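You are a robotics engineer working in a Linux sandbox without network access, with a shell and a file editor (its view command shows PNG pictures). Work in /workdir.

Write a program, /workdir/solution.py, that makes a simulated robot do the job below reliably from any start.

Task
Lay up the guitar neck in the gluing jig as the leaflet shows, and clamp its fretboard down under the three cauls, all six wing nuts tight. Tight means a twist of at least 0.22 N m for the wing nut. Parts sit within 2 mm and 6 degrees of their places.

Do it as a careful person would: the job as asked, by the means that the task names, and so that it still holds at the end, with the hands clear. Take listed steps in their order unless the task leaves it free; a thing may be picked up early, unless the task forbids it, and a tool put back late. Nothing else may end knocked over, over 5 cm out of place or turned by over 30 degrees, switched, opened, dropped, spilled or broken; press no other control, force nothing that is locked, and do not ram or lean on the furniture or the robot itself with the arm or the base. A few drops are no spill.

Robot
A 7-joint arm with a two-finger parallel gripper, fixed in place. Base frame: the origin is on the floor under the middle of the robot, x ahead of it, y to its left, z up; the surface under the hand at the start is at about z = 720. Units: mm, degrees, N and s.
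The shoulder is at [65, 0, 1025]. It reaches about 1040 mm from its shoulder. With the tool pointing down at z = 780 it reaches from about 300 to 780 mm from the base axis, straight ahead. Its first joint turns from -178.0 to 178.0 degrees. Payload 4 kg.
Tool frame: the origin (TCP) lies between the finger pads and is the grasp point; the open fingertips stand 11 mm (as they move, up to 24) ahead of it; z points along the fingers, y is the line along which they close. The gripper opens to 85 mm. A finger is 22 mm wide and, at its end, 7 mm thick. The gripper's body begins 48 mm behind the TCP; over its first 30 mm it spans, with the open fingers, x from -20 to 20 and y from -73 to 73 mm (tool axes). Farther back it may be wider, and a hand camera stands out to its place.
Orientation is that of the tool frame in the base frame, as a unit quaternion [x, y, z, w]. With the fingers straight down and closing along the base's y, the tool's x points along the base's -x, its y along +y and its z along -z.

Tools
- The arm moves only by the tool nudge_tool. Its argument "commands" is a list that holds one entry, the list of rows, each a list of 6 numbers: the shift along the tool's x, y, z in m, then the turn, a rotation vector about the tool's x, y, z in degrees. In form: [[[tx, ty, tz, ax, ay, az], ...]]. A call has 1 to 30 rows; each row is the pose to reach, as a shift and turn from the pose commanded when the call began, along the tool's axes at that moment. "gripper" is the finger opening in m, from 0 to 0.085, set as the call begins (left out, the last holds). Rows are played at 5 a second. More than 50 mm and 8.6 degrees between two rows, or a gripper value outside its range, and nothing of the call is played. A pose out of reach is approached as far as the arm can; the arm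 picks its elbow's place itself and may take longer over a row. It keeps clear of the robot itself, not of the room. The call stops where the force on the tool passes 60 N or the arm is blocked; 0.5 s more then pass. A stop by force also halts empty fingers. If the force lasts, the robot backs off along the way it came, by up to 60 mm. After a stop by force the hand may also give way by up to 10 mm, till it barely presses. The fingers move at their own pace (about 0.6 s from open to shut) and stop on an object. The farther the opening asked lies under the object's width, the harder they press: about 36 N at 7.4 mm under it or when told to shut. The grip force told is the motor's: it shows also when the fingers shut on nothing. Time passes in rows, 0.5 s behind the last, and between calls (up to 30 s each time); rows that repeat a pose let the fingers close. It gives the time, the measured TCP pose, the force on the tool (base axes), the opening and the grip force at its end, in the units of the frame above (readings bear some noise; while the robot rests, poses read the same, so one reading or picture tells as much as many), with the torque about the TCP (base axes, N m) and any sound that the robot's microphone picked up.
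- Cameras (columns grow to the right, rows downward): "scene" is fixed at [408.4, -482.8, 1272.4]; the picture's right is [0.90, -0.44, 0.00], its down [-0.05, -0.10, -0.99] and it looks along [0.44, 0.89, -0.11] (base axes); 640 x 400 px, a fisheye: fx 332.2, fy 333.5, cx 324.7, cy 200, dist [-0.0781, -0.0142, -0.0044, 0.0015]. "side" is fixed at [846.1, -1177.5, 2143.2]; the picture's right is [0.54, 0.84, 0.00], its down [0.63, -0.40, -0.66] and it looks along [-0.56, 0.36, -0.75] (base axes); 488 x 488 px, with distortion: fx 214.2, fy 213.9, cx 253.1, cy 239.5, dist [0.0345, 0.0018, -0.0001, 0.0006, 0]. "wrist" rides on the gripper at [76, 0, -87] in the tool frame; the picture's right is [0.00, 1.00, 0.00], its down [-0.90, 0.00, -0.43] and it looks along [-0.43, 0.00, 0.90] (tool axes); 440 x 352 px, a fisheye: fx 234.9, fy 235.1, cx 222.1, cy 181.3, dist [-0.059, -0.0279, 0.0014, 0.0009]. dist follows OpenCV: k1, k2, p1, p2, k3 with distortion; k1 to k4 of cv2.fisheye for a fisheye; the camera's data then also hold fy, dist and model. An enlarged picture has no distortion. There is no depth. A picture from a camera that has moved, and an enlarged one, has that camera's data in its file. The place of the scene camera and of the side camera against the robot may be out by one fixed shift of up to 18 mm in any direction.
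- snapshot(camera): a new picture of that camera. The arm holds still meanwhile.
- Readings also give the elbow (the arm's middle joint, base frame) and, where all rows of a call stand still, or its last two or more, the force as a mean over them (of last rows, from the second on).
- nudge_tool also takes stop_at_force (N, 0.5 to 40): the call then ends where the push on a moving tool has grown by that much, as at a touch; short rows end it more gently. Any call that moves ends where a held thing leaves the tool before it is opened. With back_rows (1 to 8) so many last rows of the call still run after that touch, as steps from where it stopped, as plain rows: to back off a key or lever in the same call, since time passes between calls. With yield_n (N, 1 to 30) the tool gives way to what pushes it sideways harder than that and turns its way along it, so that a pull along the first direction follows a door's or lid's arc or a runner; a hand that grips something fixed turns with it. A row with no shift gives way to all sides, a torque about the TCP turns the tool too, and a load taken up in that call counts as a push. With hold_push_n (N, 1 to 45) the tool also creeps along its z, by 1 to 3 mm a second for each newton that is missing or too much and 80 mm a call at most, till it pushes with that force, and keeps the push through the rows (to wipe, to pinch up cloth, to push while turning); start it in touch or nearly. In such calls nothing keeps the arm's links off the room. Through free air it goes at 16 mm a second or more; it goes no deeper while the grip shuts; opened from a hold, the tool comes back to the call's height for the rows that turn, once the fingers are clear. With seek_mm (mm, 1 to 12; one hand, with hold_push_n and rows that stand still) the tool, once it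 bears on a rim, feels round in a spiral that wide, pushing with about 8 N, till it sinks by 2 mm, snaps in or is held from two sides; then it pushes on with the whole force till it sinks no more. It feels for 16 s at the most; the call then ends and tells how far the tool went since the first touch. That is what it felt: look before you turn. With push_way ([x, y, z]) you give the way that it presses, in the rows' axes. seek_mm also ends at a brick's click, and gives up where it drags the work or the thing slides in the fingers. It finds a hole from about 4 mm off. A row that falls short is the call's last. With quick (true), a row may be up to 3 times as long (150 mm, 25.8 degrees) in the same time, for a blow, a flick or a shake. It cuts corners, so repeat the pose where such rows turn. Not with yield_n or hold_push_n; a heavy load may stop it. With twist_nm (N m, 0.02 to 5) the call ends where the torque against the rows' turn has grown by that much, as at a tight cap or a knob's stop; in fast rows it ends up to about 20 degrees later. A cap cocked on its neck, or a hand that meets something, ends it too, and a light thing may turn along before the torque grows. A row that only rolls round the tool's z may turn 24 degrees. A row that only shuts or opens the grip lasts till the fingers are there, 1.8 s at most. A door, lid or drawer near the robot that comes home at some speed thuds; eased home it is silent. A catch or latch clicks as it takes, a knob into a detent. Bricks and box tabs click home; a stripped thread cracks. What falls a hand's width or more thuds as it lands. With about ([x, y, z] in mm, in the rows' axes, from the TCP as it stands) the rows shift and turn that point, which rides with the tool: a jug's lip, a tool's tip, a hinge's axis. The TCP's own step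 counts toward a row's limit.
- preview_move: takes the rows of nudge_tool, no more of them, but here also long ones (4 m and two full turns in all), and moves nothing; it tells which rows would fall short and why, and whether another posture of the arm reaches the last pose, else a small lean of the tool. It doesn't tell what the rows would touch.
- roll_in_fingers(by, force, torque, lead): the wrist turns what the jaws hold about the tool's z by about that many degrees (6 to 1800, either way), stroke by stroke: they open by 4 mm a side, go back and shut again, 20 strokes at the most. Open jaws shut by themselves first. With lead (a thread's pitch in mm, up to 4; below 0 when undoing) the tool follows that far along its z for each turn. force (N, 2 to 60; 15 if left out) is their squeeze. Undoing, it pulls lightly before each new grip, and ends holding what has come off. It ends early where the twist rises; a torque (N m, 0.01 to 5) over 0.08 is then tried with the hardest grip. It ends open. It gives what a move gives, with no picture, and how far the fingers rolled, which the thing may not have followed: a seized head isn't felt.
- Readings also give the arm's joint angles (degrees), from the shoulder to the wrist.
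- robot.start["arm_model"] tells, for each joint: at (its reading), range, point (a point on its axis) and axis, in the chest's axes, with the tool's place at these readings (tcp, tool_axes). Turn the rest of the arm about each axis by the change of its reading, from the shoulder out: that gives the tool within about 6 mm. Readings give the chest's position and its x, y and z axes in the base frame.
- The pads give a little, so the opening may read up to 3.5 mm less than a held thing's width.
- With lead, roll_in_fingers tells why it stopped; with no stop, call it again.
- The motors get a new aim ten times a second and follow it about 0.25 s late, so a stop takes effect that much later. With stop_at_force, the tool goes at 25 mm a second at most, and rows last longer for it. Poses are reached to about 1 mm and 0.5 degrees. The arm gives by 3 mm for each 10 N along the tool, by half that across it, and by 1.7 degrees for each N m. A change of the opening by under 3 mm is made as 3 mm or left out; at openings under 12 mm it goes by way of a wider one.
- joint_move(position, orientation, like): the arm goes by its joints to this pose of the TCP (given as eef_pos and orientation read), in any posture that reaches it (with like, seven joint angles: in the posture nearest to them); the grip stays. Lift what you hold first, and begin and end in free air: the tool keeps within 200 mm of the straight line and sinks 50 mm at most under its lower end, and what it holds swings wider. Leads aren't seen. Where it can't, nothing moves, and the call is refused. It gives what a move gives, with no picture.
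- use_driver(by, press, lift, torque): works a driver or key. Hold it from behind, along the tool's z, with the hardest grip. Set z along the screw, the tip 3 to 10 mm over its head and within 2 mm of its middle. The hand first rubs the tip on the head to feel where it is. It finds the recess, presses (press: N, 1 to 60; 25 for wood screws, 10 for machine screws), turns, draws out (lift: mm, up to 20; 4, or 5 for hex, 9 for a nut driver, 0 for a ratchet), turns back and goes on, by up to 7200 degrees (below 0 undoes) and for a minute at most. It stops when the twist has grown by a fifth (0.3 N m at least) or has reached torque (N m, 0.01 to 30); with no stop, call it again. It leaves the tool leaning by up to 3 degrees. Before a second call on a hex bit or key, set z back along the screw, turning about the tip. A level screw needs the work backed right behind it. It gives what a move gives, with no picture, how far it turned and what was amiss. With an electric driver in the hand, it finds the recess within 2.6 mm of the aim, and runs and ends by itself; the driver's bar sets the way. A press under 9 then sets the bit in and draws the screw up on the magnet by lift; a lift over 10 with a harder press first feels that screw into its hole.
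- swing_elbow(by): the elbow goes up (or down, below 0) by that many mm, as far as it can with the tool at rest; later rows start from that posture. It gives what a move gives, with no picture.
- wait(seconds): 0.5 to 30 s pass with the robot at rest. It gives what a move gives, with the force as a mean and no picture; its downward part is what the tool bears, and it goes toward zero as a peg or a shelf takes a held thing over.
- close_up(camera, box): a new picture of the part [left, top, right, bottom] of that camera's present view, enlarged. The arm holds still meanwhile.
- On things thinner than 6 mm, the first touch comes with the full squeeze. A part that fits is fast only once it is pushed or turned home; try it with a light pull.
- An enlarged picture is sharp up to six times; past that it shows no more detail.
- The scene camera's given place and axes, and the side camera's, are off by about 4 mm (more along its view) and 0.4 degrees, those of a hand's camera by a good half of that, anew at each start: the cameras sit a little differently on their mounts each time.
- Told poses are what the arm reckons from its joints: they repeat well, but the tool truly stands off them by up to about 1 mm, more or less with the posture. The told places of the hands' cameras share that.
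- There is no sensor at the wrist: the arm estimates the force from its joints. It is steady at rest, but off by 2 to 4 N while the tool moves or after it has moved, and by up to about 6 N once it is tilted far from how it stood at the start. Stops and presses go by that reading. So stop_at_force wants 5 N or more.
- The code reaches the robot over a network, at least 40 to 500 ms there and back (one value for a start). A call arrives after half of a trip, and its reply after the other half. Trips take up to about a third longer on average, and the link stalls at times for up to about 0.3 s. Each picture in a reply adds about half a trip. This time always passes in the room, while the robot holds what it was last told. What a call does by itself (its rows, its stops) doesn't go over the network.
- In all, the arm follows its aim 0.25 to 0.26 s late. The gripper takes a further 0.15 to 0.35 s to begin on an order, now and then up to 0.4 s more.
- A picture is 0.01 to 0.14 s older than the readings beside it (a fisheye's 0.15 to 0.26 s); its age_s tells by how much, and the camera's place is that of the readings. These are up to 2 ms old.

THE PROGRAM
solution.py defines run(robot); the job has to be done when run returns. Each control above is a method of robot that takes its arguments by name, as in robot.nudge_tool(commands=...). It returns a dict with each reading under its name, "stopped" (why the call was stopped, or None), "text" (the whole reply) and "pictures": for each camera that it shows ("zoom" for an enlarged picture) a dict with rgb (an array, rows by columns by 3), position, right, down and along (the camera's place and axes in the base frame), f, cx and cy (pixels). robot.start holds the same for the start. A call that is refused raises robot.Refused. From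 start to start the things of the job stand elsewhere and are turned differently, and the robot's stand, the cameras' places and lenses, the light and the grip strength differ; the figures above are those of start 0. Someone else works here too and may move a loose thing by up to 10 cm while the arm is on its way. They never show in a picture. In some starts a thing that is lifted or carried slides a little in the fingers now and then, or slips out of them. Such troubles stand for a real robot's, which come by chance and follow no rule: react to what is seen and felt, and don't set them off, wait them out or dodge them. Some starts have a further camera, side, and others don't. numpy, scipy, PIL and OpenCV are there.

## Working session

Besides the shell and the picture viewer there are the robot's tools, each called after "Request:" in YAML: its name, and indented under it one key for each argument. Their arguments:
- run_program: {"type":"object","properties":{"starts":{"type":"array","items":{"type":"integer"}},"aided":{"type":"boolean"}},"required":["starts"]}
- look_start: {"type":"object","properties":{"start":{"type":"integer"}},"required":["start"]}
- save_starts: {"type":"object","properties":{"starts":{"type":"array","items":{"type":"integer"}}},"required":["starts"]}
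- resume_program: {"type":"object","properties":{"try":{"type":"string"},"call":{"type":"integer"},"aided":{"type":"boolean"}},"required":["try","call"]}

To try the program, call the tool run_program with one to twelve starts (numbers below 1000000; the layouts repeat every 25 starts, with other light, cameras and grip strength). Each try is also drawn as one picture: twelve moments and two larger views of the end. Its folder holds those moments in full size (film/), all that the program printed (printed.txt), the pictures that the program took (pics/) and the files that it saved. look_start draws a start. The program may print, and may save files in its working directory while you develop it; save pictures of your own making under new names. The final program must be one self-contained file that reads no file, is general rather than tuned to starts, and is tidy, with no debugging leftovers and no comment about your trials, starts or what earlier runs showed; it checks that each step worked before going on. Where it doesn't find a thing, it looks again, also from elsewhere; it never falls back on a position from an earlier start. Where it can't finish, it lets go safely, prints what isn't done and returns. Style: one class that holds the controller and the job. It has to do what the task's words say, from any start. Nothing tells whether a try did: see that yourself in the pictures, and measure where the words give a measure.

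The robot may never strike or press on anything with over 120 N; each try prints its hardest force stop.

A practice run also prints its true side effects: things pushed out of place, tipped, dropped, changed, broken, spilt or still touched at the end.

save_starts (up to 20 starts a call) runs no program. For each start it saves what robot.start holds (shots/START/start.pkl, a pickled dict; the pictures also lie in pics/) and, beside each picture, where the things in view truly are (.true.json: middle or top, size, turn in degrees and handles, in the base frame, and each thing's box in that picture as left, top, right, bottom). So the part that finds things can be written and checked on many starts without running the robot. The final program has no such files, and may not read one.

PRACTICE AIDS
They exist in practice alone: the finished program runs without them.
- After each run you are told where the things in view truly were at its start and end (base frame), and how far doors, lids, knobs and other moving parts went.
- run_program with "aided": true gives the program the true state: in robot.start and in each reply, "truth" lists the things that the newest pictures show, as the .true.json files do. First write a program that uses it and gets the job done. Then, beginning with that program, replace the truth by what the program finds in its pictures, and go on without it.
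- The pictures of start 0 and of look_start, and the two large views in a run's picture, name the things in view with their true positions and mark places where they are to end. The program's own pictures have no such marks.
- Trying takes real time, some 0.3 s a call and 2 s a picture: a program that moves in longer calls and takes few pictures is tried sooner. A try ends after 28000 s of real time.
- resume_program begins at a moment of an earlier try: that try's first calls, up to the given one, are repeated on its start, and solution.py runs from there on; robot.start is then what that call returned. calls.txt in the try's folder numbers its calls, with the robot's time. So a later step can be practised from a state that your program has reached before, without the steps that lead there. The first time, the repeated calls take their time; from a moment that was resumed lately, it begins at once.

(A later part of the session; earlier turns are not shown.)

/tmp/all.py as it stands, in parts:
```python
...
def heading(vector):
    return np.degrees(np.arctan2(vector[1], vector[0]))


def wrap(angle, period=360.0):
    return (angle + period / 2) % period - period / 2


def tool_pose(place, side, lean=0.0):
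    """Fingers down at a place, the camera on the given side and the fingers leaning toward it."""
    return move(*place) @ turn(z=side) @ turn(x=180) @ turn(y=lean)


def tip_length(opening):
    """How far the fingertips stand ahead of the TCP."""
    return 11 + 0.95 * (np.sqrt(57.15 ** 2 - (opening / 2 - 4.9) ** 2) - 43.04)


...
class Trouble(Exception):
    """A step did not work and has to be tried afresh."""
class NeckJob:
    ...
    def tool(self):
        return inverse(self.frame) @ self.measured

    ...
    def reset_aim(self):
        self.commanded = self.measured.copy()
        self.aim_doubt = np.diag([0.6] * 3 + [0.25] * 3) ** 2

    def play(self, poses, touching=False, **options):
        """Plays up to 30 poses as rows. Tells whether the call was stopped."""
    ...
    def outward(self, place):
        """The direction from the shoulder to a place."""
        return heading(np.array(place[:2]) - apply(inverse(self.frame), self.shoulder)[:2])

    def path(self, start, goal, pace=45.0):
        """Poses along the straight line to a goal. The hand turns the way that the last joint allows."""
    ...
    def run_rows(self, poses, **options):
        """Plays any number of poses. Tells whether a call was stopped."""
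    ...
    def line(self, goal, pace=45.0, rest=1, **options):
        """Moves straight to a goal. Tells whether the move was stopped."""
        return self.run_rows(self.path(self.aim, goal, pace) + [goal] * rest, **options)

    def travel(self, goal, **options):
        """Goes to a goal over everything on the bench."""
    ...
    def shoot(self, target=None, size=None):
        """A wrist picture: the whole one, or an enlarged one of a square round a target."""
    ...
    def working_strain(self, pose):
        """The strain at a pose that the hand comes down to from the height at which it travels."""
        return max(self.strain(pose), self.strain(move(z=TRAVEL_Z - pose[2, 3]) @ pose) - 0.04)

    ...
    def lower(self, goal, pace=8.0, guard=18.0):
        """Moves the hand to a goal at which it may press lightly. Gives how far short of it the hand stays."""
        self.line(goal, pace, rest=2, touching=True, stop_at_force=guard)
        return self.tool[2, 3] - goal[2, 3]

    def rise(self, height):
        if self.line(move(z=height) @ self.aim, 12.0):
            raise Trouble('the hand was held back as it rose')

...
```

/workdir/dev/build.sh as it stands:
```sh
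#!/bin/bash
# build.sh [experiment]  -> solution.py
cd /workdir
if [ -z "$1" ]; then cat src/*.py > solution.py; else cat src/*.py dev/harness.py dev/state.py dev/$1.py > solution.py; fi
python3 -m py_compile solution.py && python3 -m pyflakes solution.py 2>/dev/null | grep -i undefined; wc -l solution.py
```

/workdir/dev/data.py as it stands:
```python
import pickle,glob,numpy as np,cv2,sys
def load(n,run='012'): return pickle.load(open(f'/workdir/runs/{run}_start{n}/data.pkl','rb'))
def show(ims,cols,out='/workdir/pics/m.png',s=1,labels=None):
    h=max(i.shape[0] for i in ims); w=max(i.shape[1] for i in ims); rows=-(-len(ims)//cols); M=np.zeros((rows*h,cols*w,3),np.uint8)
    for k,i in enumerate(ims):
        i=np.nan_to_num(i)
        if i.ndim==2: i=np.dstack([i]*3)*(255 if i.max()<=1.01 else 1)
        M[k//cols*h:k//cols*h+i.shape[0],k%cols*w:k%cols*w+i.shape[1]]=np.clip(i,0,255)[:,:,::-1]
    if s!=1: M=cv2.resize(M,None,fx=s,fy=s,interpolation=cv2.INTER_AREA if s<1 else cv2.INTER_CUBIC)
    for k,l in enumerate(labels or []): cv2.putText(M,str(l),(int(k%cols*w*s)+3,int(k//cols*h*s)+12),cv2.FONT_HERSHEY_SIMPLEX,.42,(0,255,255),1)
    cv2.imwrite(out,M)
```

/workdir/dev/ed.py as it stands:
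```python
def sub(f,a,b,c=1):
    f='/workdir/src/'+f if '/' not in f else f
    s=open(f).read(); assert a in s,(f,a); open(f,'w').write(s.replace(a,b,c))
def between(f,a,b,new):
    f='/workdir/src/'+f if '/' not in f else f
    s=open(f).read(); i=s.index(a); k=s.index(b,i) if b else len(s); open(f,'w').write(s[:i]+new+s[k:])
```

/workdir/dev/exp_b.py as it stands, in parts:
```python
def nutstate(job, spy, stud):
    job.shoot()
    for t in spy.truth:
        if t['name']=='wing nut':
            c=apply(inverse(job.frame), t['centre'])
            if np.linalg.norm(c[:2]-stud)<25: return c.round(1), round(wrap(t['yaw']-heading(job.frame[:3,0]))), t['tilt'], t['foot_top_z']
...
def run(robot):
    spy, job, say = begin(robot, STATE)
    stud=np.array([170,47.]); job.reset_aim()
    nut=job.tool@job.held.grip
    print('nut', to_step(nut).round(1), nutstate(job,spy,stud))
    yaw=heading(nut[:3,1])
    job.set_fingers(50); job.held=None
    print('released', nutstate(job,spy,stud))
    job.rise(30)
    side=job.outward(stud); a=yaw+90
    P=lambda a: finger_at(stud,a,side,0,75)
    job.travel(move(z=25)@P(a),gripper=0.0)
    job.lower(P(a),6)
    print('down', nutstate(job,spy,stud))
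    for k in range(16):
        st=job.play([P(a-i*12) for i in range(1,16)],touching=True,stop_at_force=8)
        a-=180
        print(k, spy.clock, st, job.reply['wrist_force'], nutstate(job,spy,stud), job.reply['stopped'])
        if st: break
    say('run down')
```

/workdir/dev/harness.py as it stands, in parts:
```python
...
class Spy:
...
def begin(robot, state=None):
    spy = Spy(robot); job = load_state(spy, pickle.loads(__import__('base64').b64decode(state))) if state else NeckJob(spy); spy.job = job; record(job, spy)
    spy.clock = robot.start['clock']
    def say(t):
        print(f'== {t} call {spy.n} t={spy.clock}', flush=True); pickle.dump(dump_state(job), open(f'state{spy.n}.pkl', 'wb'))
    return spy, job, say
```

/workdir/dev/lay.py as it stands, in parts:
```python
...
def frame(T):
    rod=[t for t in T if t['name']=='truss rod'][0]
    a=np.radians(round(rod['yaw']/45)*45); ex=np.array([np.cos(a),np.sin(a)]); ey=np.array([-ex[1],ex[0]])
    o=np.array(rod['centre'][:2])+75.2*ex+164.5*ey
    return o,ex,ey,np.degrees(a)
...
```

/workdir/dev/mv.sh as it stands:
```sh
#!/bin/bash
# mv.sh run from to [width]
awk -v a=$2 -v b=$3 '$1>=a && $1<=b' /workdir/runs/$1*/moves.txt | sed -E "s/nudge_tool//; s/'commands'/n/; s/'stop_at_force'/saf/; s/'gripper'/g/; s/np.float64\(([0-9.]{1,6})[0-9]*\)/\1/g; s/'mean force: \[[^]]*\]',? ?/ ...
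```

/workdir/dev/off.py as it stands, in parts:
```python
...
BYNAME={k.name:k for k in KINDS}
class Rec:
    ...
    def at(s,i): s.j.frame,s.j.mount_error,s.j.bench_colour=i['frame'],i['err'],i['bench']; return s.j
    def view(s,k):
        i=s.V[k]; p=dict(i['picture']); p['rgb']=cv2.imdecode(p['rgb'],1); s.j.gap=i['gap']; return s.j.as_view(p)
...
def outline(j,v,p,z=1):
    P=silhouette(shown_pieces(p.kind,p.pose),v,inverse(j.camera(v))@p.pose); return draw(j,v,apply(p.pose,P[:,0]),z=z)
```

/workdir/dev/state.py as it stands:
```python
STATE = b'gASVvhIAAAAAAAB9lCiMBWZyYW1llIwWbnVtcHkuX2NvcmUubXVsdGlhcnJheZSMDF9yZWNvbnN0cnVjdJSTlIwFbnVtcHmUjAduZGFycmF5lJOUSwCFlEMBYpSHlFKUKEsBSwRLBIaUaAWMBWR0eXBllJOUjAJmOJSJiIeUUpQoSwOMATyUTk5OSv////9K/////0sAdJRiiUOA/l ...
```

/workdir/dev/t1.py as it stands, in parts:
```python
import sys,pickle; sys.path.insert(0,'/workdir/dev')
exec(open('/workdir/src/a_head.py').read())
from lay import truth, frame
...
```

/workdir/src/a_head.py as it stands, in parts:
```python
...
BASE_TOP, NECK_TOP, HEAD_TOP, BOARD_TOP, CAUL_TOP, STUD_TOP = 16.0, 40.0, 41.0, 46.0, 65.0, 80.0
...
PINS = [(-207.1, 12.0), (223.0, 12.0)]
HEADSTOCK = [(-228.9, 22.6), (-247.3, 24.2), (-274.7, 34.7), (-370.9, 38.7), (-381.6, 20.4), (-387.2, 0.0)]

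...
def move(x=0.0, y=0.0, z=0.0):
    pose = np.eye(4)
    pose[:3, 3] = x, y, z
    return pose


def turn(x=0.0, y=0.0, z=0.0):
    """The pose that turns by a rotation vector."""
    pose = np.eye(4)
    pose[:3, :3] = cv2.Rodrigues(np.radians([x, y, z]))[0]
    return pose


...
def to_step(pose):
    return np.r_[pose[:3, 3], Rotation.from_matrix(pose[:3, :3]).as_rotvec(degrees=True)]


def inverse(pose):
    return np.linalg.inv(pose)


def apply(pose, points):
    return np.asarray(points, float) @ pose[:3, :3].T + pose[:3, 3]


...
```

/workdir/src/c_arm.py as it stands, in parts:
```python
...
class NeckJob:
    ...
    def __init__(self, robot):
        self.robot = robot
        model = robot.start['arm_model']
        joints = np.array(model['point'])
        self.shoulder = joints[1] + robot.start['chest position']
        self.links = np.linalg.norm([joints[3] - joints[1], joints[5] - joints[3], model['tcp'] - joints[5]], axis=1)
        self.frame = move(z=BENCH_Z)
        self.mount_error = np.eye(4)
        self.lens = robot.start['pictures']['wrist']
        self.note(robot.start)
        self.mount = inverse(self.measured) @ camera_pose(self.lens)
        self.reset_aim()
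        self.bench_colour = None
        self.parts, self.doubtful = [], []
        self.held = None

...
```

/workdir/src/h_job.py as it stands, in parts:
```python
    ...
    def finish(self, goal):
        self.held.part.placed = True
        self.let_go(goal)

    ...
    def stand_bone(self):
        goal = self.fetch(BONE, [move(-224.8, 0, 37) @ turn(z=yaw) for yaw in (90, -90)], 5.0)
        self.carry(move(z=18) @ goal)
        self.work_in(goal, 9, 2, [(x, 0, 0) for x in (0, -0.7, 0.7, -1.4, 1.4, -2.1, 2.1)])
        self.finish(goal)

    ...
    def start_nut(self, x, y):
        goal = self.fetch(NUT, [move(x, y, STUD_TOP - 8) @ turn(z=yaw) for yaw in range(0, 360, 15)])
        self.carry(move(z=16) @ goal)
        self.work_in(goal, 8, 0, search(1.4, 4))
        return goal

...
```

```bash
cd /workdir; dev/mv.sh 016 1 12 260; python3 - <<'E'
import re
s=open('dev/exp_b.py').read()
i=s.index('    for k in range(16)')
s=s[:i]+'''    for k in range(14):
        n=3 if k<6 else 8
        st=job.play([P(a-i*8) for i in range(1,n+1)]+[P(a-n*8)],touching=True,stop_at_force=20)
        a-=8*n
        print(k, a.round(), st, job.reply['wrist_force'], (job.tool[:3,3]-P(a)[:3,3]).round(1), nutstate(job,spy,stud), job.reply['stopped'])
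        if st: break
    say('run down')
'''
open('dev/exp_b.py','w').write(s)
E
dev/build.sh exp_b
```

```text
1 snapshot {'camera': 'wrist'}
2 681.8  {n: 1,g: 0.05} p [169.3,47.3,102.3] F [0.2,0.7,2.8] T [-0.1,-0.08,0.22] gap 49.6 0.0 [-7,55,-2,60,2,65,-10]
3 snapshot {'camera': 'wrist'}
4 683.4  {n: 4} p [169.1,47.0,129.3] F [0.4,0.4,0.6] T [-0.19,-0.09,0.07] gap 49.6 0.0 [-7,54,-2,58,2,68,-10]
5 685.2  {n: 6,g: 0.0} p [165.0,26.8,123.0] F [1.9,0.4,3.2] T [-0.09,0.24,0.25] gap 0.0 24.7 [-8,51,-5,65,4,64,-2]
6 687.2  {n: 7,saf: 18.0} p [165.0,26.5,98.8] F [1.7,-0.9,2.3] T [-0.02,0.14,0.25] gap 0.0 24.6 [-8,53,-4,66,4,61,-2]
7 snapshot {'camera': 'wrist'}
8 689.3  {n: 15,saf: 8} p [152.4,37.7,98.8] F [-0.6,-0.7,0.8] T [-0.01,-0.14,0.08] gap 0.0 25.5 [-6,54,-4,63,4,63,-4] stopped in row 6: the force on the tool changed by as much as was asked; the commanded pose now lies on the row's line,as far along as the too
9 snapshot {'camera': 'wrist'}
1399 solution.py
```

Request:
resume_program:
  try: "015_start3"
  call: 315
  aided: true

```text
start 3: the program ran to its end; ended at 716 s after 33 calls; force stops 0; side effects: neck wing3 is still touched; picture: runs/017_start3/film.png
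truly, at the start (base frame, mm): truss rod middle [477.0, 180.0, 733.0], turned -90.0 degrees; carbon strip middle [511.0, 180.0, 733.0], turned -90.0 degrees; carbon strip middle [545.0, 180.0, 733.0], turned -90.0 degrees; slotted fretboard middle [421.0, 180.0, 731.0], turned -90.0 degrees; bone nut middle [579.0, -186.0, 726.0], turned 22.0 degrees; cork-faced caul middle [473.0, -111.0, 729.0], turned -73.0 degrees; cork-faced caul middle [385.0, -151.0, 729.0], turned 1.0 degrees; cork-faced caul middle [487.0, -247.0, 729.0], turned 59.0 degrees; wing nut middle [559.0, 503.0, 727.0], turned 33.0 degrees; wing nut middle [402.0, 505.0, 729.0], turned -138.0 degrees; wing nut middle [625.0, 594.0, 727.0], turned 105.0 degrees; wing nut middle [418.0, 439.0, 726.0], turned -33.0 degrees; wing nut middle [537.0, 423.0, 727.0], turned 47.0 degrees; wing nut middle [553.0, 627.0, 727.0], turned -63.0 degrees
truly, at the end (base frame, mm): slotted fretboard middle [641.0, 96.0, 763.0], turned -90.0 degrees; bone nut middle [641.0, 330.0, 763.0], turned 90.0 degrees; cork-faced caul middle [642.0, 105.0, 775.0], turned -90.0 degrees; cork-faced caul middle [640.0, -65.0, 775.0], turned 90.0 degrees; cork-faced caul middle [641.0, 275.0, 775.0], turned 90.0 degrees; wing nut middle [559.0, 503.0, 727.0], turned 33.0 degrees; wing nut middle [402.0, 505.0, 729.0], turned -138.0 degrees; wing nut middle [625.0, 594.0, 727.0], turned 105.0 degrees; wing nut middle [688.0, -65.0, 801.0], turned -1.0 degrees; wing nut middle [537.0, 423.0, 727.0], turned 47.0 degrees; wing nut middle [553.0, 627.0, 727.0], turned -63.0 degrees; leaflet middle [866.0, 191.0, 853.0], turned -96.0 degrees
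nut [169.4  47.6  72.7  -0.   -0.   74.8] (array([169.2,  48.1,  82.6]), 165, 0, [792.0, 812.0])
released (array([169.2,  48.1,  82.6]), 165, 0, [792.0, 812.0])
down (array([169.2,  48.1,  82.6]), 165, 0, [792.0, 812.0])
0 231.0 False [0.3, -2.1, 1.0] [ 0.  -0.  -1.1] (array([169.2,  48.1,  82.6]), 165, 0, [792.0, 812.0]) None
1 207.0 False [0.7, -1.6, 0.1] [-0.5 -0.3 -1. ] (array([169.2,  48.1,  82.6]), 165, 0, [792.0, 812.0]) None
2 183.0 False [-2.0, 0.8, 3.2] [-2.  -1.5 -0.3] (array([169.2,  48.1,  82.6]), 142, 0, [792.0, 812.0]) None
3 159.0 False [-1.3, 1.8, 2.4] [-1.6 -0.4 -0.5] (array([169.2,  48.1,  82.6]), 104, 0, [792.0, 812.0]) None
4 135.0 False [1.0, 0.9, 0.8] [-0.1 -0.  -1. ] (array([169.2,  48.1,  82.6]), 89, 0, [792.0, 812.0]) None
5 111.0 False [0.7, 3.6, 1.1] [-1.2  0.  -0.8] (array([169.2,  48.1,  82.6]), 67, 0, [792.0, 812.0]) None
6 47.0 False [1.2, 1.5, 0.0] [ 0.9  0.1 -0.7] (array([169.2,  48.1,  82.6]), 7, 0, [792.0, 812.0]) None
7 -17.0 False [1.8, -1.3, 0.8] [ 0.5 -0.4 -0.8] (array([169.2,  48.1,  82.6]), -77, 0, [792.0, 812.0]) None
8 -81.0 False [0.8, -3.7, 0.4] [ 0.5 -0.5 -0.3] (array([169.2,  48.1,  81.6]), -124, 0, [791.0, 811.0]) None
9 -145.0 False [-1.1, -1.9, 1.2] [-0.3 -0.3 -0.5] (array([169.2,  48.1,  81.6]), -179, 0, [791.0, 811.0]) None
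10 -209.0 False [-16.8, -0.5, 7.0] [ 0.9 -8.1 -0.3] (array([169.2,  48.1,  81.6]), 109, 0, [791.0, 811.0]) None
11 -273.0 False [-27.0, 14.3, 9.7] [-14.2 -17.9   0.3] (array([169.2,  48.1,  81.6]), 92, 0, [791.0, 811.0]) None
12 -337.0 True [0.1, 1.2, 1.5] [-30.7  -5.3   0.6] (array([169.2,  48.1,  81.6]), 89, 0, [791.0, 811.0]) stopped in row 9: the force on the tool changed by as much as was asked; the commanded pose now lies on the row's line, as far along as the tool got
== run down call 33 t=715.5
```

```bash
cd /workdir; python3 - <<'E'
s=open('dev/exp_b.py').read()
i=s.index('    side=job.outward')
s=s[:i]+'''    side=job.outward(stud); a=yaw
    while wrap(a-side-180)>0 or wrap(a-side-180)<-180: a+=180
    a=side+wrap(yaw-side-90,180)+90
    F=lambda a,z: tool_pose((*stud, z+tip_length(18)), a)
    job.travel(F(a,100),gripper=0.018)
    for k in range(16):
        job.line(F(a,73),12,rest=0)
        st=job.play([F(a-i*20,73) for i in range(1,10)]+[F(a-180,73)],touching=True,twist_nm=0.3)
        print(k, spy.clock, st, round(wrap(heading(job.tool[:3,0])-a)), job.reply['wrist_force'], job.reply['ft_torque'], nutstate(job,spy,stud), job.reply['stopped'])
        if st: break
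        job.line(F(a-180,96),12,rest=0)
        job.play([F(a-180+i*20,96) for i in range(1,10)])
    say('run down')
'''
open('dev/exp_c.py','w').write(s)
E
dev/build.sh exp_c
```

```text
1400 solution.py
```

Request:
resume_program:
  try: "015_start3"
  call: 315
  aided: true

```text
start 3: the program ran to its end; ended at 812 s after 78 calls; force stops 0; side effects: neck wing3 is still touched; picture: runs/018_start3/film.png
truly, at the start (base frame, mm): truss rod middle [477.0, 180.0, 733.0], turned -90.0 degrees; carbon strip middle [511.0, 180.0, 733.0], turned -90.0 degrees; carbon strip middle [545.0, 180.0, 733.0], turned -90.0 degrees; slotted fretboard middle [421.0, 180.0, 731.0], turned -90.0 degrees; bone nut middle [579.0, -186.0, 726.0], turned 22.0 degrees; cork-faced caul middle [473.0, -111.0, 729.0], turned -73.0 degrees; cork-faced caul middle [385.0, -151.0, 729.0], turned 1.0 degrees; cork-faced caul middle [487.0, -247.0, 729.0], turned 59.0 degrees; wing nut middle [559.0, 503.0, 727.0], turned 33.0 degrees; wing nut middle [402.0, 505.0, 729.0], turned -138.0 degrees; wing nut middle [625.0, 594.0, 727.0], turned 105.0 degrees; wing nut middle [418.0, 439.0, 726.0], turned -33.0 degrees; wing nut middle [537.0, 423.0, 727.0], turned 47.0 degrees; wing nut middle [553.0, 627.0, 727.0], turned -63.0 degrees
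truly, at the end (base frame, mm): slotted fretboard middle [641.0, 96.0, 763.0], turned -90.0 degrees; bone nut middle [641.0, 330.0, 763.0], turned 90.0 degrees; cork-faced caul middle [642.0, 105.0, 775.0], turned -90.0 degrees; cork-faced caul middle [641.0, -65.0, 779.0], turned 90.0 degrees; cork-faced caul middle [641.0, 275.0, 775.0], turned 90.0 degrees; wing nut middle [559.0, 503.0, 727.0], turned 33.0 degrees; wing nut middle [402.0, 505.0, 729.0], turned -138.0 degrees; wing nut middle [625.0, 594.0, 727.0], turned 105.0 degrees; wing nut middle [688.0, -65.0, 793.0], turned -32.0 degrees; wing nut middle [537.0, 423.0, 727.0], turned 47.0 degrees; wing nut middle [553.0, 627.0, 727.0], turned -63.0 degrees; leaflet middle [866.0, 191.0, 853.0], turned -96.0 degrees
nut [169.4  47.6  72.7  -0.   -0.   74.8] (array([169.2,  48.1,  82.6]), 165, 0, [792.0, 812.0])
released (array([169.2,  48.1,  82.6]), 165, 0, [792.0, 812.0])
0 691.8 False -180 [3.8, -0.6, 1.3] [-0.04, 0.18, 0.04] (array([169.2,  48.1,  82.6]), 15, 0, [792.0, 812.0]) None
1 700.0 False -180 [0.7, 0.3, 1.8] [-0.06, -0.11, 0.16] (array([169.2,  48.1,  81.6]), -163, 0, [791.0, 811.0]) None
2 708.5 False 180 [1.2, -0.7, 1.1] [0.12, -0.06, 0.18] (array([169.2,  48.1,  81.6]), 17, 0, [791.0, 811.0]) None
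3 717.0 False 180 [2.6, 0.2, 2.1] [0.16, 0.07, 0.08] (array([169.2,  48.1,  80.6]), -163, 0, [790.0, 810.0]) None
4 725.4 False -180 [0.9, 1.4, 1.9] [-0.21, -0.09, 0.17] (array([169.2,  48.1,  79.6]), 17, 0, [789.0, 809.0]) None
5 733.8 False 180 [1.6, -0.2, 2.4] [0.16, -0.21, 0.2] (array([169.2,  48.1,  79.6]), -163, 0, [789.0, 809.0]) None
6 742.2 False -180 [1.7, -0.2, 1.3] [0.09, -0.04, 0.1] (array([169.2,  48.1,  78.6]), 18, 0, [788.0, 808.0]) None
7 750.7 False -180 [0.9, 0.6, 1.8] [-0.13, -0.08, 0.04] (array([169.2,  48.1,  78.6]), -163, 0, [788.0, 808.0]) None
8 759.2 False -180 [2.6, 0.5, 1.6] [-0.06, 0.21, 0.16] (array([169.2,  48.1,  77.6]), 17, 0, [787.0, 807.0]) None
9 767.7 False 180 [2.4, 0.7, 3.1] [-0.12, 0.05, 0.15] (array([169.2,  48.1,  76.6]), -163, 0, [786.0, 806.0]) None
10 776.2 False 180 [3.6, 0.9, 2.4] [-0.12, 0.23, 0.17] (array([169.2,  48.1,  76.6]), 17, 0, [786.0, 806.0]) None
11 785.3 False -180 [3.0, 1.4, 0.4] [-0.12, 0.14, 0.26] (array([169.2,  48.1,  75.6]), -164, 0, [785.0, 805.0]) None
12 794.4 False -180 [2.8, 2.3, 2.0] [-0.37, 0.03, 0.08] (array([169.2,  48.1,  74.6]), 17, 0, [784.0, 804.0]) None
13 802.8 False -180 [1.6, -0.1, 1.5] [0.17, 0.04, 0.1] (array([169.2,  48.1,  74.6]), -162, 0, [784.0, 804.0]) None
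14 811.5 True -137 [-0.9, 0.4, 1.4] [-0.14, -0.29, 0.32] (array([169.2,  48.1,  73.6]), 58, 0, [783.0, 803.0]) stopped in row 8: the torque grew by the amount asked; the commanded pose is now the measured one
== run down call 78 t=811.5
```

```bash
cd /workdir; python3 - <<'E'
import pickle
s=pickle.load(open('shots/3/start.pkl','rb'))
print(s['arm_model']['range'])
import sys; sys.path.insert(0,'dev')
from ed import *
sub('a_head.py',"HEADSTOCK =","PITCH, FORK, FORK_PLAY, ROLL_LIMIT = 1.25, 19.0, 33.0, 135.0\nHEADSTOCK =")
sub('h_job.py',"move(-224.8, 0, 37)","move(-224.8, 0, 36.5)")
open('src/i_nuts.py','w').write('''    # ------------------------------------------------------------------ screwing

    def fork_pose(self, stud, roll, height, opening=FORK):
        """The hand over a stud, leaning as far as its reach asks, with the lowest fingertip at a height."""
        for lean in range(0, 33, 2):
            pose = tool_pose((0, 0, 0), self.outward(stud), lean)
            lift = np.hypot(11, opening / 2 + 7.5) * np.sin(np.radians(lean))
            pose = move(*stud, height + lift + 5) @ pose @ move(z=5 - tip_length(opening))
            if self.working_strain(pose) < 0.93:
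                break
        return pose @ turn(z=roll)

    def wing_roll(self, nut):
        """The hand's roll at which a nut's wings lie between the fingers, with the most room to turn on."""
        roll = self.outward(nut.pose[:2, 3]) - heading(nut.pose[:3, 1])
        return (roll + ROLL_LIMIT) % 180 - ROLL_LIMIT

    def stroke(self, nut, angle, twist, pace=22.0):
        """Turns a nut with the fingers astride its wings, by an angle at most. Gives how far it went, and whether it was stopped."""
        stud, first = nut.pose[:2, 3], self.wing_roll(nut)
        height = max(nut.pose[2, 3] + 2, CAUL_TOP + 3)
        over, entry = (self.fork_pose(stud, first, z) for z in (nut.pose[2, 3] + 24, height))
        if np.linalg.norm((self.aim - over)[:3, 3]) < 5:
            back = to_step(inverse(entry @ turn(z=-first)) @ self.aim)[5]
            self.play([over @ turn(z=roll - first) for roll in np.linspace(back, first, int(abs(back - first) / 22) + 2)[1:]] + [over])
        else:
            self.travel(over, gripper=FORK / 1000)
        if self.lower(entry, 6.0, 10.0) > 3:
            raise Trouble('the fingers did not get astride the wing nut')
        last = min(first + FORK_PLAY + angle, ROLL_LIMIT)
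        rolls = np.linspace(0, last - first, int((last - first) / pace) + 2)[1:]
        stopped = self.play([entry @ turn(z=roll) for roll in np.r_[rolls, rolls[-1]]], touching=True, twist_nm=twist)
        reached = to_step(inverse(entry @ turn(z=-first)) @ self.tool)[5]
        turned = max(reached - first - FORK_PLAY, 0)
        print('   stroke', round(first), round(reached), stopped, self.reply['ft_torque'], self.reply['wrist_force'])
        nut.pose = move(z=-turned * PITCH / 360) @ nut.pose @ turn(z=-turned)
        self.run_rows(self.path(self.aim, entry @ turn(z=reached - first - 8), 8.0)
                      + self.path(entry @ turn(z=reached - first - 8), over @ turn(z=reached - first - 8), 12.0), touching=True)
        return turned, stopped

    def screw(self, nut, angle, twist=0.3):
        while angle > 5:
            turned, stopped = self.stroke(nut, angle, twist)
            if stopped:
                return True
            angle -= turned
        return False

    def feel_nut(self, nut):
        """Measures a nut's height by touching the tops of its wings."""
        stud, top = nut.pose[:2, 3], nut.pose[2, 3] + 20
        pose = self.fork_pose(stud, 0, 0, 23)
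        tips = pose @ move(z=tip_length(23))
        pose = move(*np.r_[stud, top] - tips[:3, 3]) @ pose
        self.travel(move(z=12) @ pose, gripper=0.023)
        self.lower(move(z=-4) @ pose, 4.0)
        tips = self.tool @ move(z=tip_length(23))
        touched = tips[2, 3] - (stud - tips[:2, 3]) @ tips[:2, 2] / tips[2, 2]
        self.rise(12)
        print('   nut height', round(touched - 20, 2), 'reckoned', round(nut.pose[2, 3], 2))
        nut.pose[2, 3] = touched - 20

''')
E
cat > dev/exp_d.py <<'E'
def nutstate(job, spy, stud):
    job.shoot(); r=[]
    for t in spy.truth:
        c=apply(inverse(job.frame), t['centre'])
        if t['name']=='wing nut' and np.linalg.norm(c[:2]-stud)<25: r+=[(round(wrap(t['yaw']-heading(job.frame[:3,0]),180)), t['foot_top_z'][0])]
        if t['name'].endswith('caul') and abs(c[0]-stud[0])<25 and abs(c[1])<20: r+=[('caul', t['tilt'], t['foot_top_z'])]
    return r
def run(robot):
    spy, job, say = begin(robot, STATE); job.reset_aim(); nuts=[]
    try:
      for y in (47,-47):
        if y<0: job.start_nut(170,y)
        nut=job.held.part; pose=job.tool@job.held.grip
        job.finish(move(170,y,72.4)@turn(z=heading(pose[:3,0]))); nuts.append(nut)
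        angle=1530+(heading(nut.pose[:3,0])-job.outward((170,y))-1530)%180
        job.screw(nut,angle); job.feel_nut(nut); print(nutstate(job,spy,(170,y)), round(wrap(heading(nut.pose[:3,1]),180)))
      for nut in nuts:
        job.screw(nut,(nut.pose[2,3]-65.4)/PITCH*360); print(nutstate(job,spy,nut.pose[:2,3]))
      say('both')
    except Exception: traceback.print_exc(file=__import__('sys').stdout)
E
dev/build.sh exp_d
```

```text
[[-175.0, 175.0], [-126.0, 126.0], [-175.0, 175.0], [2.0, 145.0], [-175.0, 175.0], [-117.0, 117.0], [-175.0, 175.0]]
1444 solution.py
```

Request:
resume_program:
  try: "015_start3"
  call: 315
  aided: true

```text
start 3: the program ran to its end; ended at 860 s after 74 calls; force stops 0; side effects: none; picture: runs/019_start3/film.png
truly, at the start (base frame, mm): truss rod middle [477.0, 180.0, 733.0], turned -90.0 degrees; carbon strip middle [511.0, 180.0, 733.0], turned -90.0 degrees; carbon strip middle [545.0, 180.0, 733.0], turned -90.0 degrees; slotted fretboard middle [421.0, 180.0, 731.0], turned -90.0 degrees; bone nut middle [579.0, -186.0, 726.0], turned 22.0 degrees; cork-faced caul middle [473.0, -111.0, 729.0], turned -73.0 degrees; cork-faced caul middle [385.0, -151.0, 729.0], turned 1.0 degrees; cork-faced caul middle [487.0, -247.0, 729.0], turned 59.0 degrees; wing nut middle [559.0, 503.0, 727.0], turned 33.0 degrees; wing nut middle [402.0, 505.0, 729.0], turned -138.0 degrees; wing nut middle [625.0, 594.0, 727.0], turned 105.0 degrees; wing nut middle [418.0, 439.0, 726.0], turned -33.0 degrees; wing nut middle [537.0, 423.0, 727.0], turned 47.0 degrees; wing nut middle [553.0, 627.0, 727.0], turned -63.0 degrees
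truly, at the end (base frame, mm): slotted fretboard middle [641.0, 96.0, 763.0], turned -90.0 degrees; bone nut middle [641.0, 330.0, 763.0], turned 90.0 degrees; cork-faced caul middle [642.0, 105.0, 775.0], turned -90.0 degrees; cork-faced caul middle [640.0, -65.0, 775.0], turned 90.0 degrees; cork-faced caul middle [641.0, 275.0, 775.0], turned 90.0 degrees; wing nut middle [559.0, 503.0, 727.0], turned 33.0 degrees; wing nut middle [625.0, 594.0, 727.0], turned 105.0 degrees; wing nut middle [688.0, -65.0, 797.0], turned -95.0 degrees; wing nut middle [364.0, 355.0, 727.0], turned -72.0 degrees; wing nut middle [553.0, 627.0, 727.0], turned -63.0 degrees; leaflet middle [866.0, 191.0, 853.0], turned -96.0 degrees
   stroke -81 135 False [-0.23, 0.34, 0.26] [2.1, -0.1, 1.4]
   stroke -78 135 False [-0.01, 0.08, 0.13] [3.8, -1.7, 1.3]
   stroke -78 135 False [-0.16, 0.1, 0.0] [2.2, -0.3, 0.7]
   stroke -78 135 False [-0.23, -0.14, 0.16] [3.1, 0.0, 0.5]
   stroke -78 135 False [-0.03, 0.05, 0.11] [2.4, 0.0, 1.7]
   stroke -78 135 False [0.14, -0.36, -0.03] [0.4, -2.9, 1.9]
   stroke -78 135 False [0.03, -0.04, 0.05] [2.7, -1.1, 0.7]
   stroke -78 135 False [-0.23, -0.17, 0.15] [2.3, -0.6, 0.4]
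   stroke -78 123 False [-0.31, -0.23, 0.15] [2.2, 0.0, 2.9]
   nut height 66.72 reckoned 66.81
[('caul', 0, [766.0, 785.0]), (-5, 787.0)] -6
  [47] settle wing nut at [-317.7 -104.4    7.8] tilt 90 share 0.99 score 0.92
   last look 1.0 [-0.    0.01 -0.55 -0.99 -0.05 -0.  ]
  [65] settle wing nut at [-126.2 -129.8    7.5] tilt 91 share 1.00 score 0.95
   last look 0.96 [-0.   -0.    0.13  0.33 -0.1   0.01]
Traceback (most recent call last):
  File "solution.py", line 1436, in run
    if y<0: job.start_nut(170,y)
            ~~~~~~~~~~~~~^^^^^^^
  File "solution.py", line 1265, in start_nut
    goal = self.fetch(NUT, [move(x, y, STUD_TOP - 8) @ turn(z=yaw) for yaw in range(0, 360, 15)])
  File "solution.py", line 1177, in fetch
    self.set_down(plan.goal)
    ~~~~~~~~~~~~~^^^^^^^^^^^
  File "solution.py", line 1154, in set_down
    self.carry(move(z=14) @ pose)
    ~~~~~~~~~~^^^^^^^^^^^^^^^^^^^
  File "solution.py", line 1141, in carry
    self.travel(pose @ inverse(self.held.grip))
    ~~~~~~~~~~~^^^^^^^^^^^^^^^^^^^^^^^^^^^^^^^^
  File "solution.py", line 567, in travel
    if self.run_rows(poses + [goal] * 2, **options):
       ~~~~~~~~~~~~~^^^^^^^^^^^^^^^^^^^^^^^^^^^^^^^
  File "solution.py", line 549, in run_rows
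    if joint and self.play(joint, **options) or self.play(chunk, **options):
                                                ~~~~~~~~~^^^^^^^^^^^^^^^^^^
  File "solution.py", line 478, in play
    raise Trouble(f'the {lost.kind.name} slipped out of the fingers')
<run_path>.Trouble: the wing nut slipped out of the fingers
```

```bash
cd /workdir; dev/mv.sh 019 1 8 200;  dev/mv.sh 019 48 80 200
```

```text
1 681.6  {n: 1,g: 0.05} p [169.3,47.3,102.3] F [0.1,0.6,2.8] T [-0.13,-0.08,0.25] gap 49.6 0.0 [-7,55,-2,60,2,65,-10]
2 683.0  {n: 4} p [169.0,47.0,134.5] F [1.5,0.8,1.6] T [-0.03,0.12,0.04] gap 49.6 0.1 [-7,53,-2,58,2,69,-10]
3 686.6  {n: 15,g: 0.019} p [170.4,46.3,119.3] F [1.2,-0.7,1.6] T [0.07,0.01,0.18] gap 18.8 0.1 [-15,56,-22,58,19,69,70]
4 687.8  {n: 3} p [170.0,47.4,119.5] F [1.3,0.2,1.5] T [-0.14,0.01,0.16] gap 18.8 0.0 [-15,56,-22,58,19,69,70]
5 689.7  {n: 6,saf: 10.0} p [170.1,47.3,98.4] F [0.2,0.2,2.1] T [-0.12,0.05,0.23] gap 18.8 0.0 [-15,58,-22,60,19,66,70]
6 693.8  {n: 11,'twist_nm': 0.3} p [170.7,47.5,98.4] F [2.1,-0.1,1.4] T [-0.23,0.34,0.26] gap 19.2 1.2 [17,66,61,62,-54,79,-106]
7 695.3  {n: 4} p [170.2,47.2,120.6] F [1.1,-0.5,-0.7] T [-0.08,-0.03,-0.08] gap 18.8 0.1 [16,63,60,60,-52,80,-99]
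8 699.1  {n: 11} p [170.5,47.5,119.4] F [0.6,-0.3,0.6] T [-0.12,0.04,0.1] gap 18.8 0.0 [-24,62,-48,58,44,75,56]
48 805.2  {n: 28,g: 0.0518} p [-320.5,-106.5,55.7] F [1.1,0.2,2.1] T [0.01,0.12,0.03] gap 52.4 0.0 [60,65,45,61,-43,69,-61]
49 807.2 swing_elbow {'by': 200} p [-320.5,-106.2,56.2] F [0.9,0.7,1.7] T [-0.32,0.06,0.11] gap 52.4 0.1 [48,60,16,60,-16,62,-76] None ['out of reach,approached as far as the arm can: row 1']
51 809.9  {n: 8,saf: 18.0} p [-321.3,-107.5,20.8] F [1.6,0.0,3.9] T [-0.03,0.2,0.24] gap 52.4 0.1 [48,63,15,61,-16,58,-74]
52 810.9  {n: 2} p [-321.4,-107.4,20.8] F [1.6,0.1,3.6] T [-0.07,0.21,0.23] gap 52.4 0.1 [48,63,15,61,-16,58,-74]
53 812.1  {n: 1,g: 0.0278} p [-321.6,-106.9,23.2] F [1.6,0.9,4.4] T [-0.23,0.05,0.09] gap 38.0 26.5 [48,62,15,61,-16,58,-74]
54 813.5  {n: 4} p [-321.1,-107.0,46.2] F [0.7,0.0,0.7] T [-0.04,0.02,0.2] gap 38.0 25.9 [48,60,15,60,-16,61,-75]
55 820.1  {n: 30} p [-122.7,-127.3,38.7] F [0.9,0.5,2.2] T [-0.07,0.02,0.21] gap 38.0 26.4 [14,51,-22,89,24,47,74]
56 821.0  {n: 1} p [-122.8,-127.1,39.1] F [1.0,0.4,2.2] T [-0.05,0.04,0.23] gap 38.0 27.2 [14,51,-22,89,24,47,74]
58 823.3  {n: 8,saf: 18.0} p [-122.3,-127.5,24.3] F [-0.3,-0.8,4.7] T [0.07,-0.19,0.31] gap 38.0 26.9 [14,52,-22,90,24,45,74]
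59 824.4  {n: 2} p [-122.2,-127.5,24.4] F [0.2,-0.6,2.7] T [0.02,-0.2,0.29] gap 38.0 26.9 [14,53,-22,90,24,46,74]
60 825.6  {n: 1,g: 0.05} p [-122.2,-127.5,24.4] F [0.4,-0.6,2.4] T [0.05,-0.15,0.3] gap 49.6 0.0 [14,53,-22,90,24,46,74]
61 827.0  {n: 4} p [-122.6,-127.2,59.8] F [1.3,-0.3,0.7] T [-0.05,0.01,0.05] gap 49.6 0.1 [13,49,-23,89,23,50,75]
62 831.2  {n: 18,g: 0.085} p [-96.2,-184.0,99.4] F [1.5,-1.5,1.2] T [0.08,0.3,0.22] gap 85.1 0.1 [26,31,-1,115,1,24,0]
64 835.1  {n: 15,g: 0.085} p [-12.0,-135.2,68.3] F [3.2,0.1,2.5] T [-0.16,0.35,0.43] gap 85.1 0.1 [-28,50,-40,107,8,30,80]
66 842.8  {n: 27,g: 0.0509} p [-137.1,-135.7,56.7] F [0.0,0.1,1.9] T [-0.02,0.08,0.24] gap 51.1 0.0 [87,90,90,88,-54,71,-66]
67 845.7 swing_elbow {'by': 200} p [-137.1,-135.5,57.1] F [0.5,0.5,1.2] T [-0.24,0.08,0.14] gap 51.1 0.1 [74,62,43,87,1,52,-107]
69 848.3  {n: 8,saf: 18.0} p [-137.0,-135.9,23.1] F [0.3,-0.5,5.7] T [0.1,0.2,0.14] gap 51.1 0.1 [73,66,42,86,-1,50,-109]
70 849.4  {n: 2} p [-136.9,-135.9,23.2] F [1.1,-0.3,3.3] T [0.02,0.22,0.13] gap 51.1 0.1 [73,66,42,86,-1,50,-108]
71 850.8  {n: 1,g: 0.0269} p [-138.0,-135.5,25.1] F [0.6,0.1,4.7] T [-0.01,0.05,0.15] gap 37.2 26.5 [73,66,42,86,-1,50,-108]
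72 852.2  {n: 4} p [-137.1,-135.8,49.0] F [0.4,1.0,-0.4] T [-0.25,-0.01,-0.09] gap 37.2 27.0 [73,64,43,87,0,52,-107]
73 858.8  {n: 30} p [-143.1,-199.9,135.7] F [-0.5,-0.3,0.9] T [0.12,-0.37,0.29] gap 37.2 26.8 [40,53,-8,70,21,89,19]
74 860.1  {n: 12} p [-143.4,-208.8,134.4] F [-0.1,-0.1,1.8] T [0.13,-0.05,0.23] gap 27.2 0.0 [48,55,-8,73,32,92,26] stopped in row 4: the held thing left the tool; the commanded pose is now the measur
```

```bash
cd /workdir; sed -i 's/if y<0: job.start_nut(170,y)/if y<0: job.attempt(job.start_nut,170,y)/' dev/exp_d.py; sed -i "s/^        print('   stroke'/        if stopped or pace < 20: print('   stroke'/" src/i_nuts.py; dev/build.sh exp_d
```

```text
1444 solution.py
```

Request:
resume_program:
  try: "015_start3"
  call: 315
  aided: true

```text
start 3: the program ran to its end; ended at 2005 s after 745 calls; force stops 0; side effects: none; picture: runs/020_start3/film.png
truly, at the start (base frame, mm): truss rod middle [477.0, 180.0, 733.0], turned -90.0 degrees; carbon strip middle [511.0, 180.0, 733.0], turned -90.0 degrees; carbon strip middle [545.0, 180.0, 733.0], turned -90.0 degrees; slotted fretboard middle [421.0, 180.0, 731.0], turned -90.0 degrees; bone nut middle [579.0, -186.0, 726.0], turned 22.0 degrees; cork-faced caul middle [473.0, -111.0, 729.0], turned -73.0 degrees; cork-faced caul middle [385.0, -151.0, 729.0], turned 1.0 degrees; cork-faced caul middle [487.0, -247.0, 729.0], turned 59.0 degrees; wing nut middle [559.0, 503.0, 727.0], turned 33.0 degrees; wing nut middle [402.0, 505.0, 729.0], turned -138.0 degrees; wing nut middle [625.0, 594.0, 727.0], turned 105.0 degrees; wing nut middle [418.0, 439.0, 726.0], turned -33.0 degrees; wing nut middle [537.0, 423.0, 727.0], turned 47.0 degrees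; wing nut middle [553.0, 627.0, 727.0], turned -63.0 degrees
truly, at the end (base frame, mm): slotted fretboard middle [641.0, 96.0, 763.0], turned -90.0 degrees; bone nut middle [641.0, 330.0, 763.0], turned 90.0 degrees; cork-faced caul middle [642.0, 105.0, 775.0], turned -90.0 degrees; cork-faced caul middle [640.0, -65.0, 775.0], turned 90.0 degrees; cork-faced caul middle [641.0, 275.0, 775.0], turned 90.0 degrees; wing nut middle [559.0, 503.0, 727.0], turned 33.0 degrees; wing nut middle [402.0, 505.0, 729.0], turned -138.0 degrees; wing nut middle [625.0, 594.0, 727.0], turned 105.0 degrees; wing nut middle [688.0, -65.0, 797.0], turned -97.0 degrees; wing nut middle [470.0, 177.0, 726.0], turned 0.0 degrees; wing nut middle [553.0, 627.0, 727.0], turned -63.0 degrees; leaflet middle [866.0, 191.0, 853.0], turned -96.0 degrees
t at [ -72.8 -171.1    6.8] tilt 120 share 0.97 score 0.96
   last look 0.98 [-0.14 -0.1   0.24 -0.55  0.01 -0.31]
  [492] settle wing nut at [ -72.4 -170.3    6.3] tilt 120 share 0.94 score 0.96
   last look 0.98 [-0.28 -0.41  0.47 -0.92  0.02 -0.53]
  [508] settle wing nut at [ -72.  -170.5    6.4] tilt 120 share 0.96 score 0.96
   last look 0.98 [-0.03 -0.09  0.04 -0.66  0.01 -0.38]
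  [524] settle wing nut at [ -72.1 -170.5    6.3] tilt 120 share 0.99 score 0.96
   last look 0.98 [-0.2   0.29  0.34  0.63  0.01  0.36]
  [540] settle wing nut at [ -71.9 -170.6    6.9] tilt 120 share 0.97 score 0.96
Trying again: the wing nut does not come to lie well.
  [562] settle wing nut at [ -71.8 -170.6    6.6] tilt 119 share 1.00 score 0.96
   last look 1.0 [-0.13 -0.1   0.24  0.02  0.    0.01]
  [578] settle wing nut at [ -72.  -170.9    6.7] tilt 119 share 0.99 score 0.96
   last look 0.98 [-0.09  0.15  0.15  0.72  0.02  0.4 ]
  [594] settle wing nut at [ -71.7 -171.     6.9] tilt 120 share 0.96 score 0.96
   last look 1.0 [-0.07  0.42  0.13 -0.23  0.   -0.13]
  [610] settle wing nut at [ -72.  -170.8    6.2] tilt 120 share 0.96 score 0.96
   last look 1.0 [-0.03  0.14  0.05  0.3   0.    0.17]
  [626] settle wing nut at [ -72.  -171.3    5.6] tilt 120 share 0.95 score 0.96
   last look 1.0 [-0.32  0.21  0.55  0.17  0.    0.1 ]
  [642] settle wing nut at [ -72.6 -170.7    6.7] tilt 119 share 0.98 score 0.95
Trying again: the wing nut does not come to lie well.
  [665] settle wing nut at [ -72.4 -170.7    6.7] tilt 119 share 1.00 score 0.96
   last look 0.98 [-0.13  0.23  0.23  0.61  0.01  0.34]
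  [681] settle wing nut at [ -72.3 -170.9    6.1] tilt 119 share 1.00 score 0.96
   last look 0.98 [-0.1   0.44  0.17  0.78  0.02  0.44]
  [697] settle wing nut at [ -71.7 -171.     6.3] tilt 120 share 0.95 score 0.96
   last look 1.0 [-0.15 -0.14  0.26 -0.5   0.   -0.29]
  [713] settle wing nut at [ -72.3 -170.8    6. ] tilt 120 share 0.95 score 0.96
   last look 1.0 [-0.18  0.38  0.31  0.16  0.    0.09]
  [729] settle wing nut at [ -72.4 -170.7    6.3] tilt 120 share 0.96 score 0.96
   last look 1.0 [-0.15 -0.03  0.25  0.35  0.    0.2 ]
  [745] settle wing nut at [ -72.  -170.6    6.3] tilt 119 share 0.97 score 0.95
Trying again: the wing nut does not come to lie well.
Traceback (most recent call last):
  File "solution.py", line 1437, in run
    nut=job.held.part; pose=job.tool@job.held.grip
        ^^^^^^^^^^^^^
AttributeError: 'NoneType' object has no attribute 'part'
```

```bash
cd /workdir; head -24 runs/020*/printed.txt; dev/mv.sh 020 493 505 200; cat dev/t12.py
```

```text
   nut height 66.82 reckoned 66.81
[('caul', 0, [766.0, 785.0]), (-7, 787.0)] -6
  [47] settle wing nut at [-317.8 -104.4    7.7] tilt 90 share 0.99 score 0.92
   last look 1.0 [ 0.   -0.09 -0.49 -0.98 -0.05  0.  ]
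  [65] settle wing nut at [-128.9 -133.3    6.4] tilt 120 share 0.97 score 0.95
   last look 1.0 [-0.16 -0.04  0.29 -0.14  0.   -0.08]
  [82] settle wing nut at [ -72. -171.    6.] tilt 120 share 0.94 score 0.96
   last look 1.0 [-0.11  0.32  0.18  0.25  0.    0.14]
  [98] settle wing nut at [ -71.7 -170.6    6.8] tilt 119 share 0.98 score 0.95
   last look 0.98 [-0.09  0.09  0.15  0.59  0.02  0.33]
  [114] settle wing nut at [ -72.1 -170.8    5.9] tilt 120 share 0.93 score 0.96
   last look 0.98 [-0.17 -0.12  0.3  -1.02  0.02 -0.58]
  [130] settle wing nut at [ -72.2 -170.7    6.6] tilt 120 share 0.97 score 0.96
Trying again: the wing nut does not come to lie well.
  [152] settle wing nut at [ -72.2 -170.9    6.7] tilt 119 share 0.96 score 0.95
   last look 0.96 [ 0.02  0.36 -0.06  1.25  0.06  0.69]
  [168] settle wing nut at [ -72.  -170.9    6.1] tilt 120 share 0.96 score 0.96
   last look 0.98 [-0.08 -0.05  0.15  0.75  0.02  0.43]
  [184] settle wing nut at [ -71.4 -170.6    6.6] tilt 120 share 0.98 score 0.96
   last look 0.98 [-0.12  0.08  0.2   0.71  0.02  0.4 ]
  [200] settle wing nut at [ -72.2 -171.1    6.7] tilt 119 share 1.00 score 0.95
   last look 0.99 [ 0.05  0.33 -0.1   0.47  0.01  0.26]
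  [216] settle wing nut at [ -72.3 -170.5    6.3] tilt 120 share 0.97 score 0.96
   last look 1.0 [-0.04  0.11  0.07  0.07  0.    0.04]
493 1572.9  {n: 10,g: 0.0517} p [-69.2,-170.4,55.1] F [0.0,-0.2,2.0] T [-0.07,-0.04,0.17] gap 52.1 0.0 [17,41,-9,106,10,34,57]
495 1575.7  {n: 8,saf: 18.0} p [-68.8,-170.3,21.0] F [0.2,-1.6,3.8] T [0.04,-0.06,0.24] gap 52.1 0.3 [18,45,-8,107,12,29,56]
496 1576.7  {n: 2} p [-68.9,-170.3,21.0] F [0.3,-0.9,2.9] T [0.06,-0.06,0.25] gap 52.1 0.0 [18,45,-8,107,12,29,56]
497 1577.9  {n: 1,g: 0.0277} p [-69.3,-170.2,23.1] F [-1.3,-0.7,5.9] T [0.01,-0.11,0.12] gap 38.0 28.3 [17,45,-8,107,12,30,56]
498 1579.3  {n: 4} p [-68.7,-170.6,46.3] F [1.8,0.4,0.6] T [-0.25,0.16,0.0] gap 38.0 28.5 [17,42,-9,106,11,33,57]
499 1582.7  {n: 14} p [-81.6,-169.7,38.5] F [-0.7,-0.3,2.8] T [-0.04,-0.21,0.1] gap 38.0 28.5 [40,54,1,87,24,61,35]
501 1585.1  {n: 8,saf: 18.0} p [-82.0,-169.4,25.8] F [-3.4,-1.2,12.0] T [0.14,-0.43,0.25] gap 38.0 28.1 [40,55,2,87,24,60,34]
502 1586.2  {n: 2} p [-81.9,-169.3,26.0] F [-1.1,-0.6,4.0] T [0.15,-0.28,0.24] gap 38.0 28.6 [40,55,1,87,24,60,34]
503 1587.4  {n: 1,g: 0.05} p [-81.9,-169.3,26.0] F [-1.2,-0.4,3.4] T [0.15,-0.3,0.28] gap 50.0 0.0 [40,55,1,87,24,60,34]
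504 1588.8  {n: 4} p [-81.9,-169.9,60.9] F [-1.4,-0.7,1.5] T [0.02,-0.32,0.27] gap 50.0 0.0 [40,52,1,87,24,64,36]
505 1592.8  {n: 17,g: 0.085} p [-56.5,-209.1,107.8] F [0.3,-0.3,3.3] T [-0.17,-0.01,0.19] gap 84.7 0.1 [28,30,7,112,-6,37,6]
exec(open('/workdir/dev/off.py').read())
import time
cal=pickle.load(open('/workdir/dev/cal.pkl','rb'))
G={ROD:([move(5.7,0,31)],5.5),STRIP:([move(10,14,31)@turn(z=a) for a in (0,180)],5.5),BOARD:([move(7.95,0,40)],0),BONE:([move(-224.8,0,37)@turn(z=a) for a in (90,-90)],5),CAUL:([move(-170,0,46)@turn(z=a) for a in (90,-90)],0),NUT:([move(170,47,65)@turn(z=a) for a in range(0,360,30)],0)}
def desc(j,p,pl):
    g=inverse(level_axes(p))@pl.grasp.pose; lean=np.degrees(np.arccos(-g[2,2])); q=pl.goal@inverse(p.pose)@pl.grasp.pose
    return f'c{pl.cost:.1f} x{g[0,3]:.0f} l{lean:.0f}>{np.degrees(np.arccos(min(-q[2,2],1))):.0f} o{pl.grasp.opening-pl.grasp.width:.0f} w{pl.grasp.width:.0f}'
for n in map(int,sys.argv[1:]):
    d=load(n); j=mkjob(n); j.frame,j.mount_error=cal[n]; V=[j.as_view(d[f'sur{k}']['picture']) for k in range(8)]; bench_col(j,V)
    print('start',n)
    for K in KINDS: j.parts+=j.spot(K,V,(-660,460,-340,150))[:K.count]
    t0=time.time()
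    for p in j.parts:
        if p.kind is NUT:
            t=min(truth(n),key=lambda t:np.linalg.norm(apply(inverse(j.frame),t['centre'])-centre(p))); yaw=heading(p.pose[:3,1])-90
            W=[j.as_view(v['picture']) for k,v in d.items() if k[:4]=='wing' and np.linalg.norm(j.pixels(j.as_view(d[k[:-1]+'a']['picture']),centre(p))-220)<60]
            if W: p.pose=j.settle(p,W).pose
            sk=apply(p.pose,NUT.skin); p.pose=move(z=np.percentile(height_at(height_map([]),sk)-sk[:,2],99.5))@p.pose
    for K in (ROD,STRIP,BOARD,BONE,CAUL,NUT):
        out=[]; L=[p for p in j.parts if p.kind is K]
        while L:
            L.sort(key=lambda p:min([g.cost for g in j.free_grasps(p)],default=99)); p=L.pop(0)
            o=j.free_grasps(p); pl=j.plan(p,[g for g in o if g.square and (g.plain or K is not NUT)],*G[K]) if upright(p) else None; tag=''
            if not pl or pl.cost>4.5:
                pl=j.plan_aside(p); tag=pl and ('UP ' if pl.goal[2,2]>.9 else 'LIE ')
            out.append(tag+desc(j,p,pl) if pl else f'NONE{centre(p).round()} {len(o)}')
            j.parts=[q for q in j.parts if q is not p]
        if K in (NUT,) or 'UP' in str(out) or n==0 or 'NONE' in str(out): print('  ',K.name[:5],' | '.join(out))
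    print('   time',round(time.time()-t0))
```

```bash
cd /workdir; python3 - <<'E'
import sys; sys.path.insert(0,'dev')
from off import *
r=Rec('015_start3')
ims=[]
for i in r.V.values():
    if i['held']:
        j=r.at(i); v=r.view(i['id']); K=BYNAME[i['held'][0]]
        p=SimpleNamespace(kind=K,pose=inverse(j.frame)@i['tool']@i['held'][1])
        im=outline(j,v,p); cv2.putText(im,str(i['call']),(5,20),0,0.7,(255,255,0),2); ims.append(cv2.resize(im,(330,330)))
print(len(ims))
ims+= [np.zeros_like(ims[0])]*(-len(ims)%4)
cv2.imwrite('pics/m.png',np.vstack([np.hstack(ims[k:k+4]) for k in range(0,12,4)])[...,::-1])
E
```

```text
13
```

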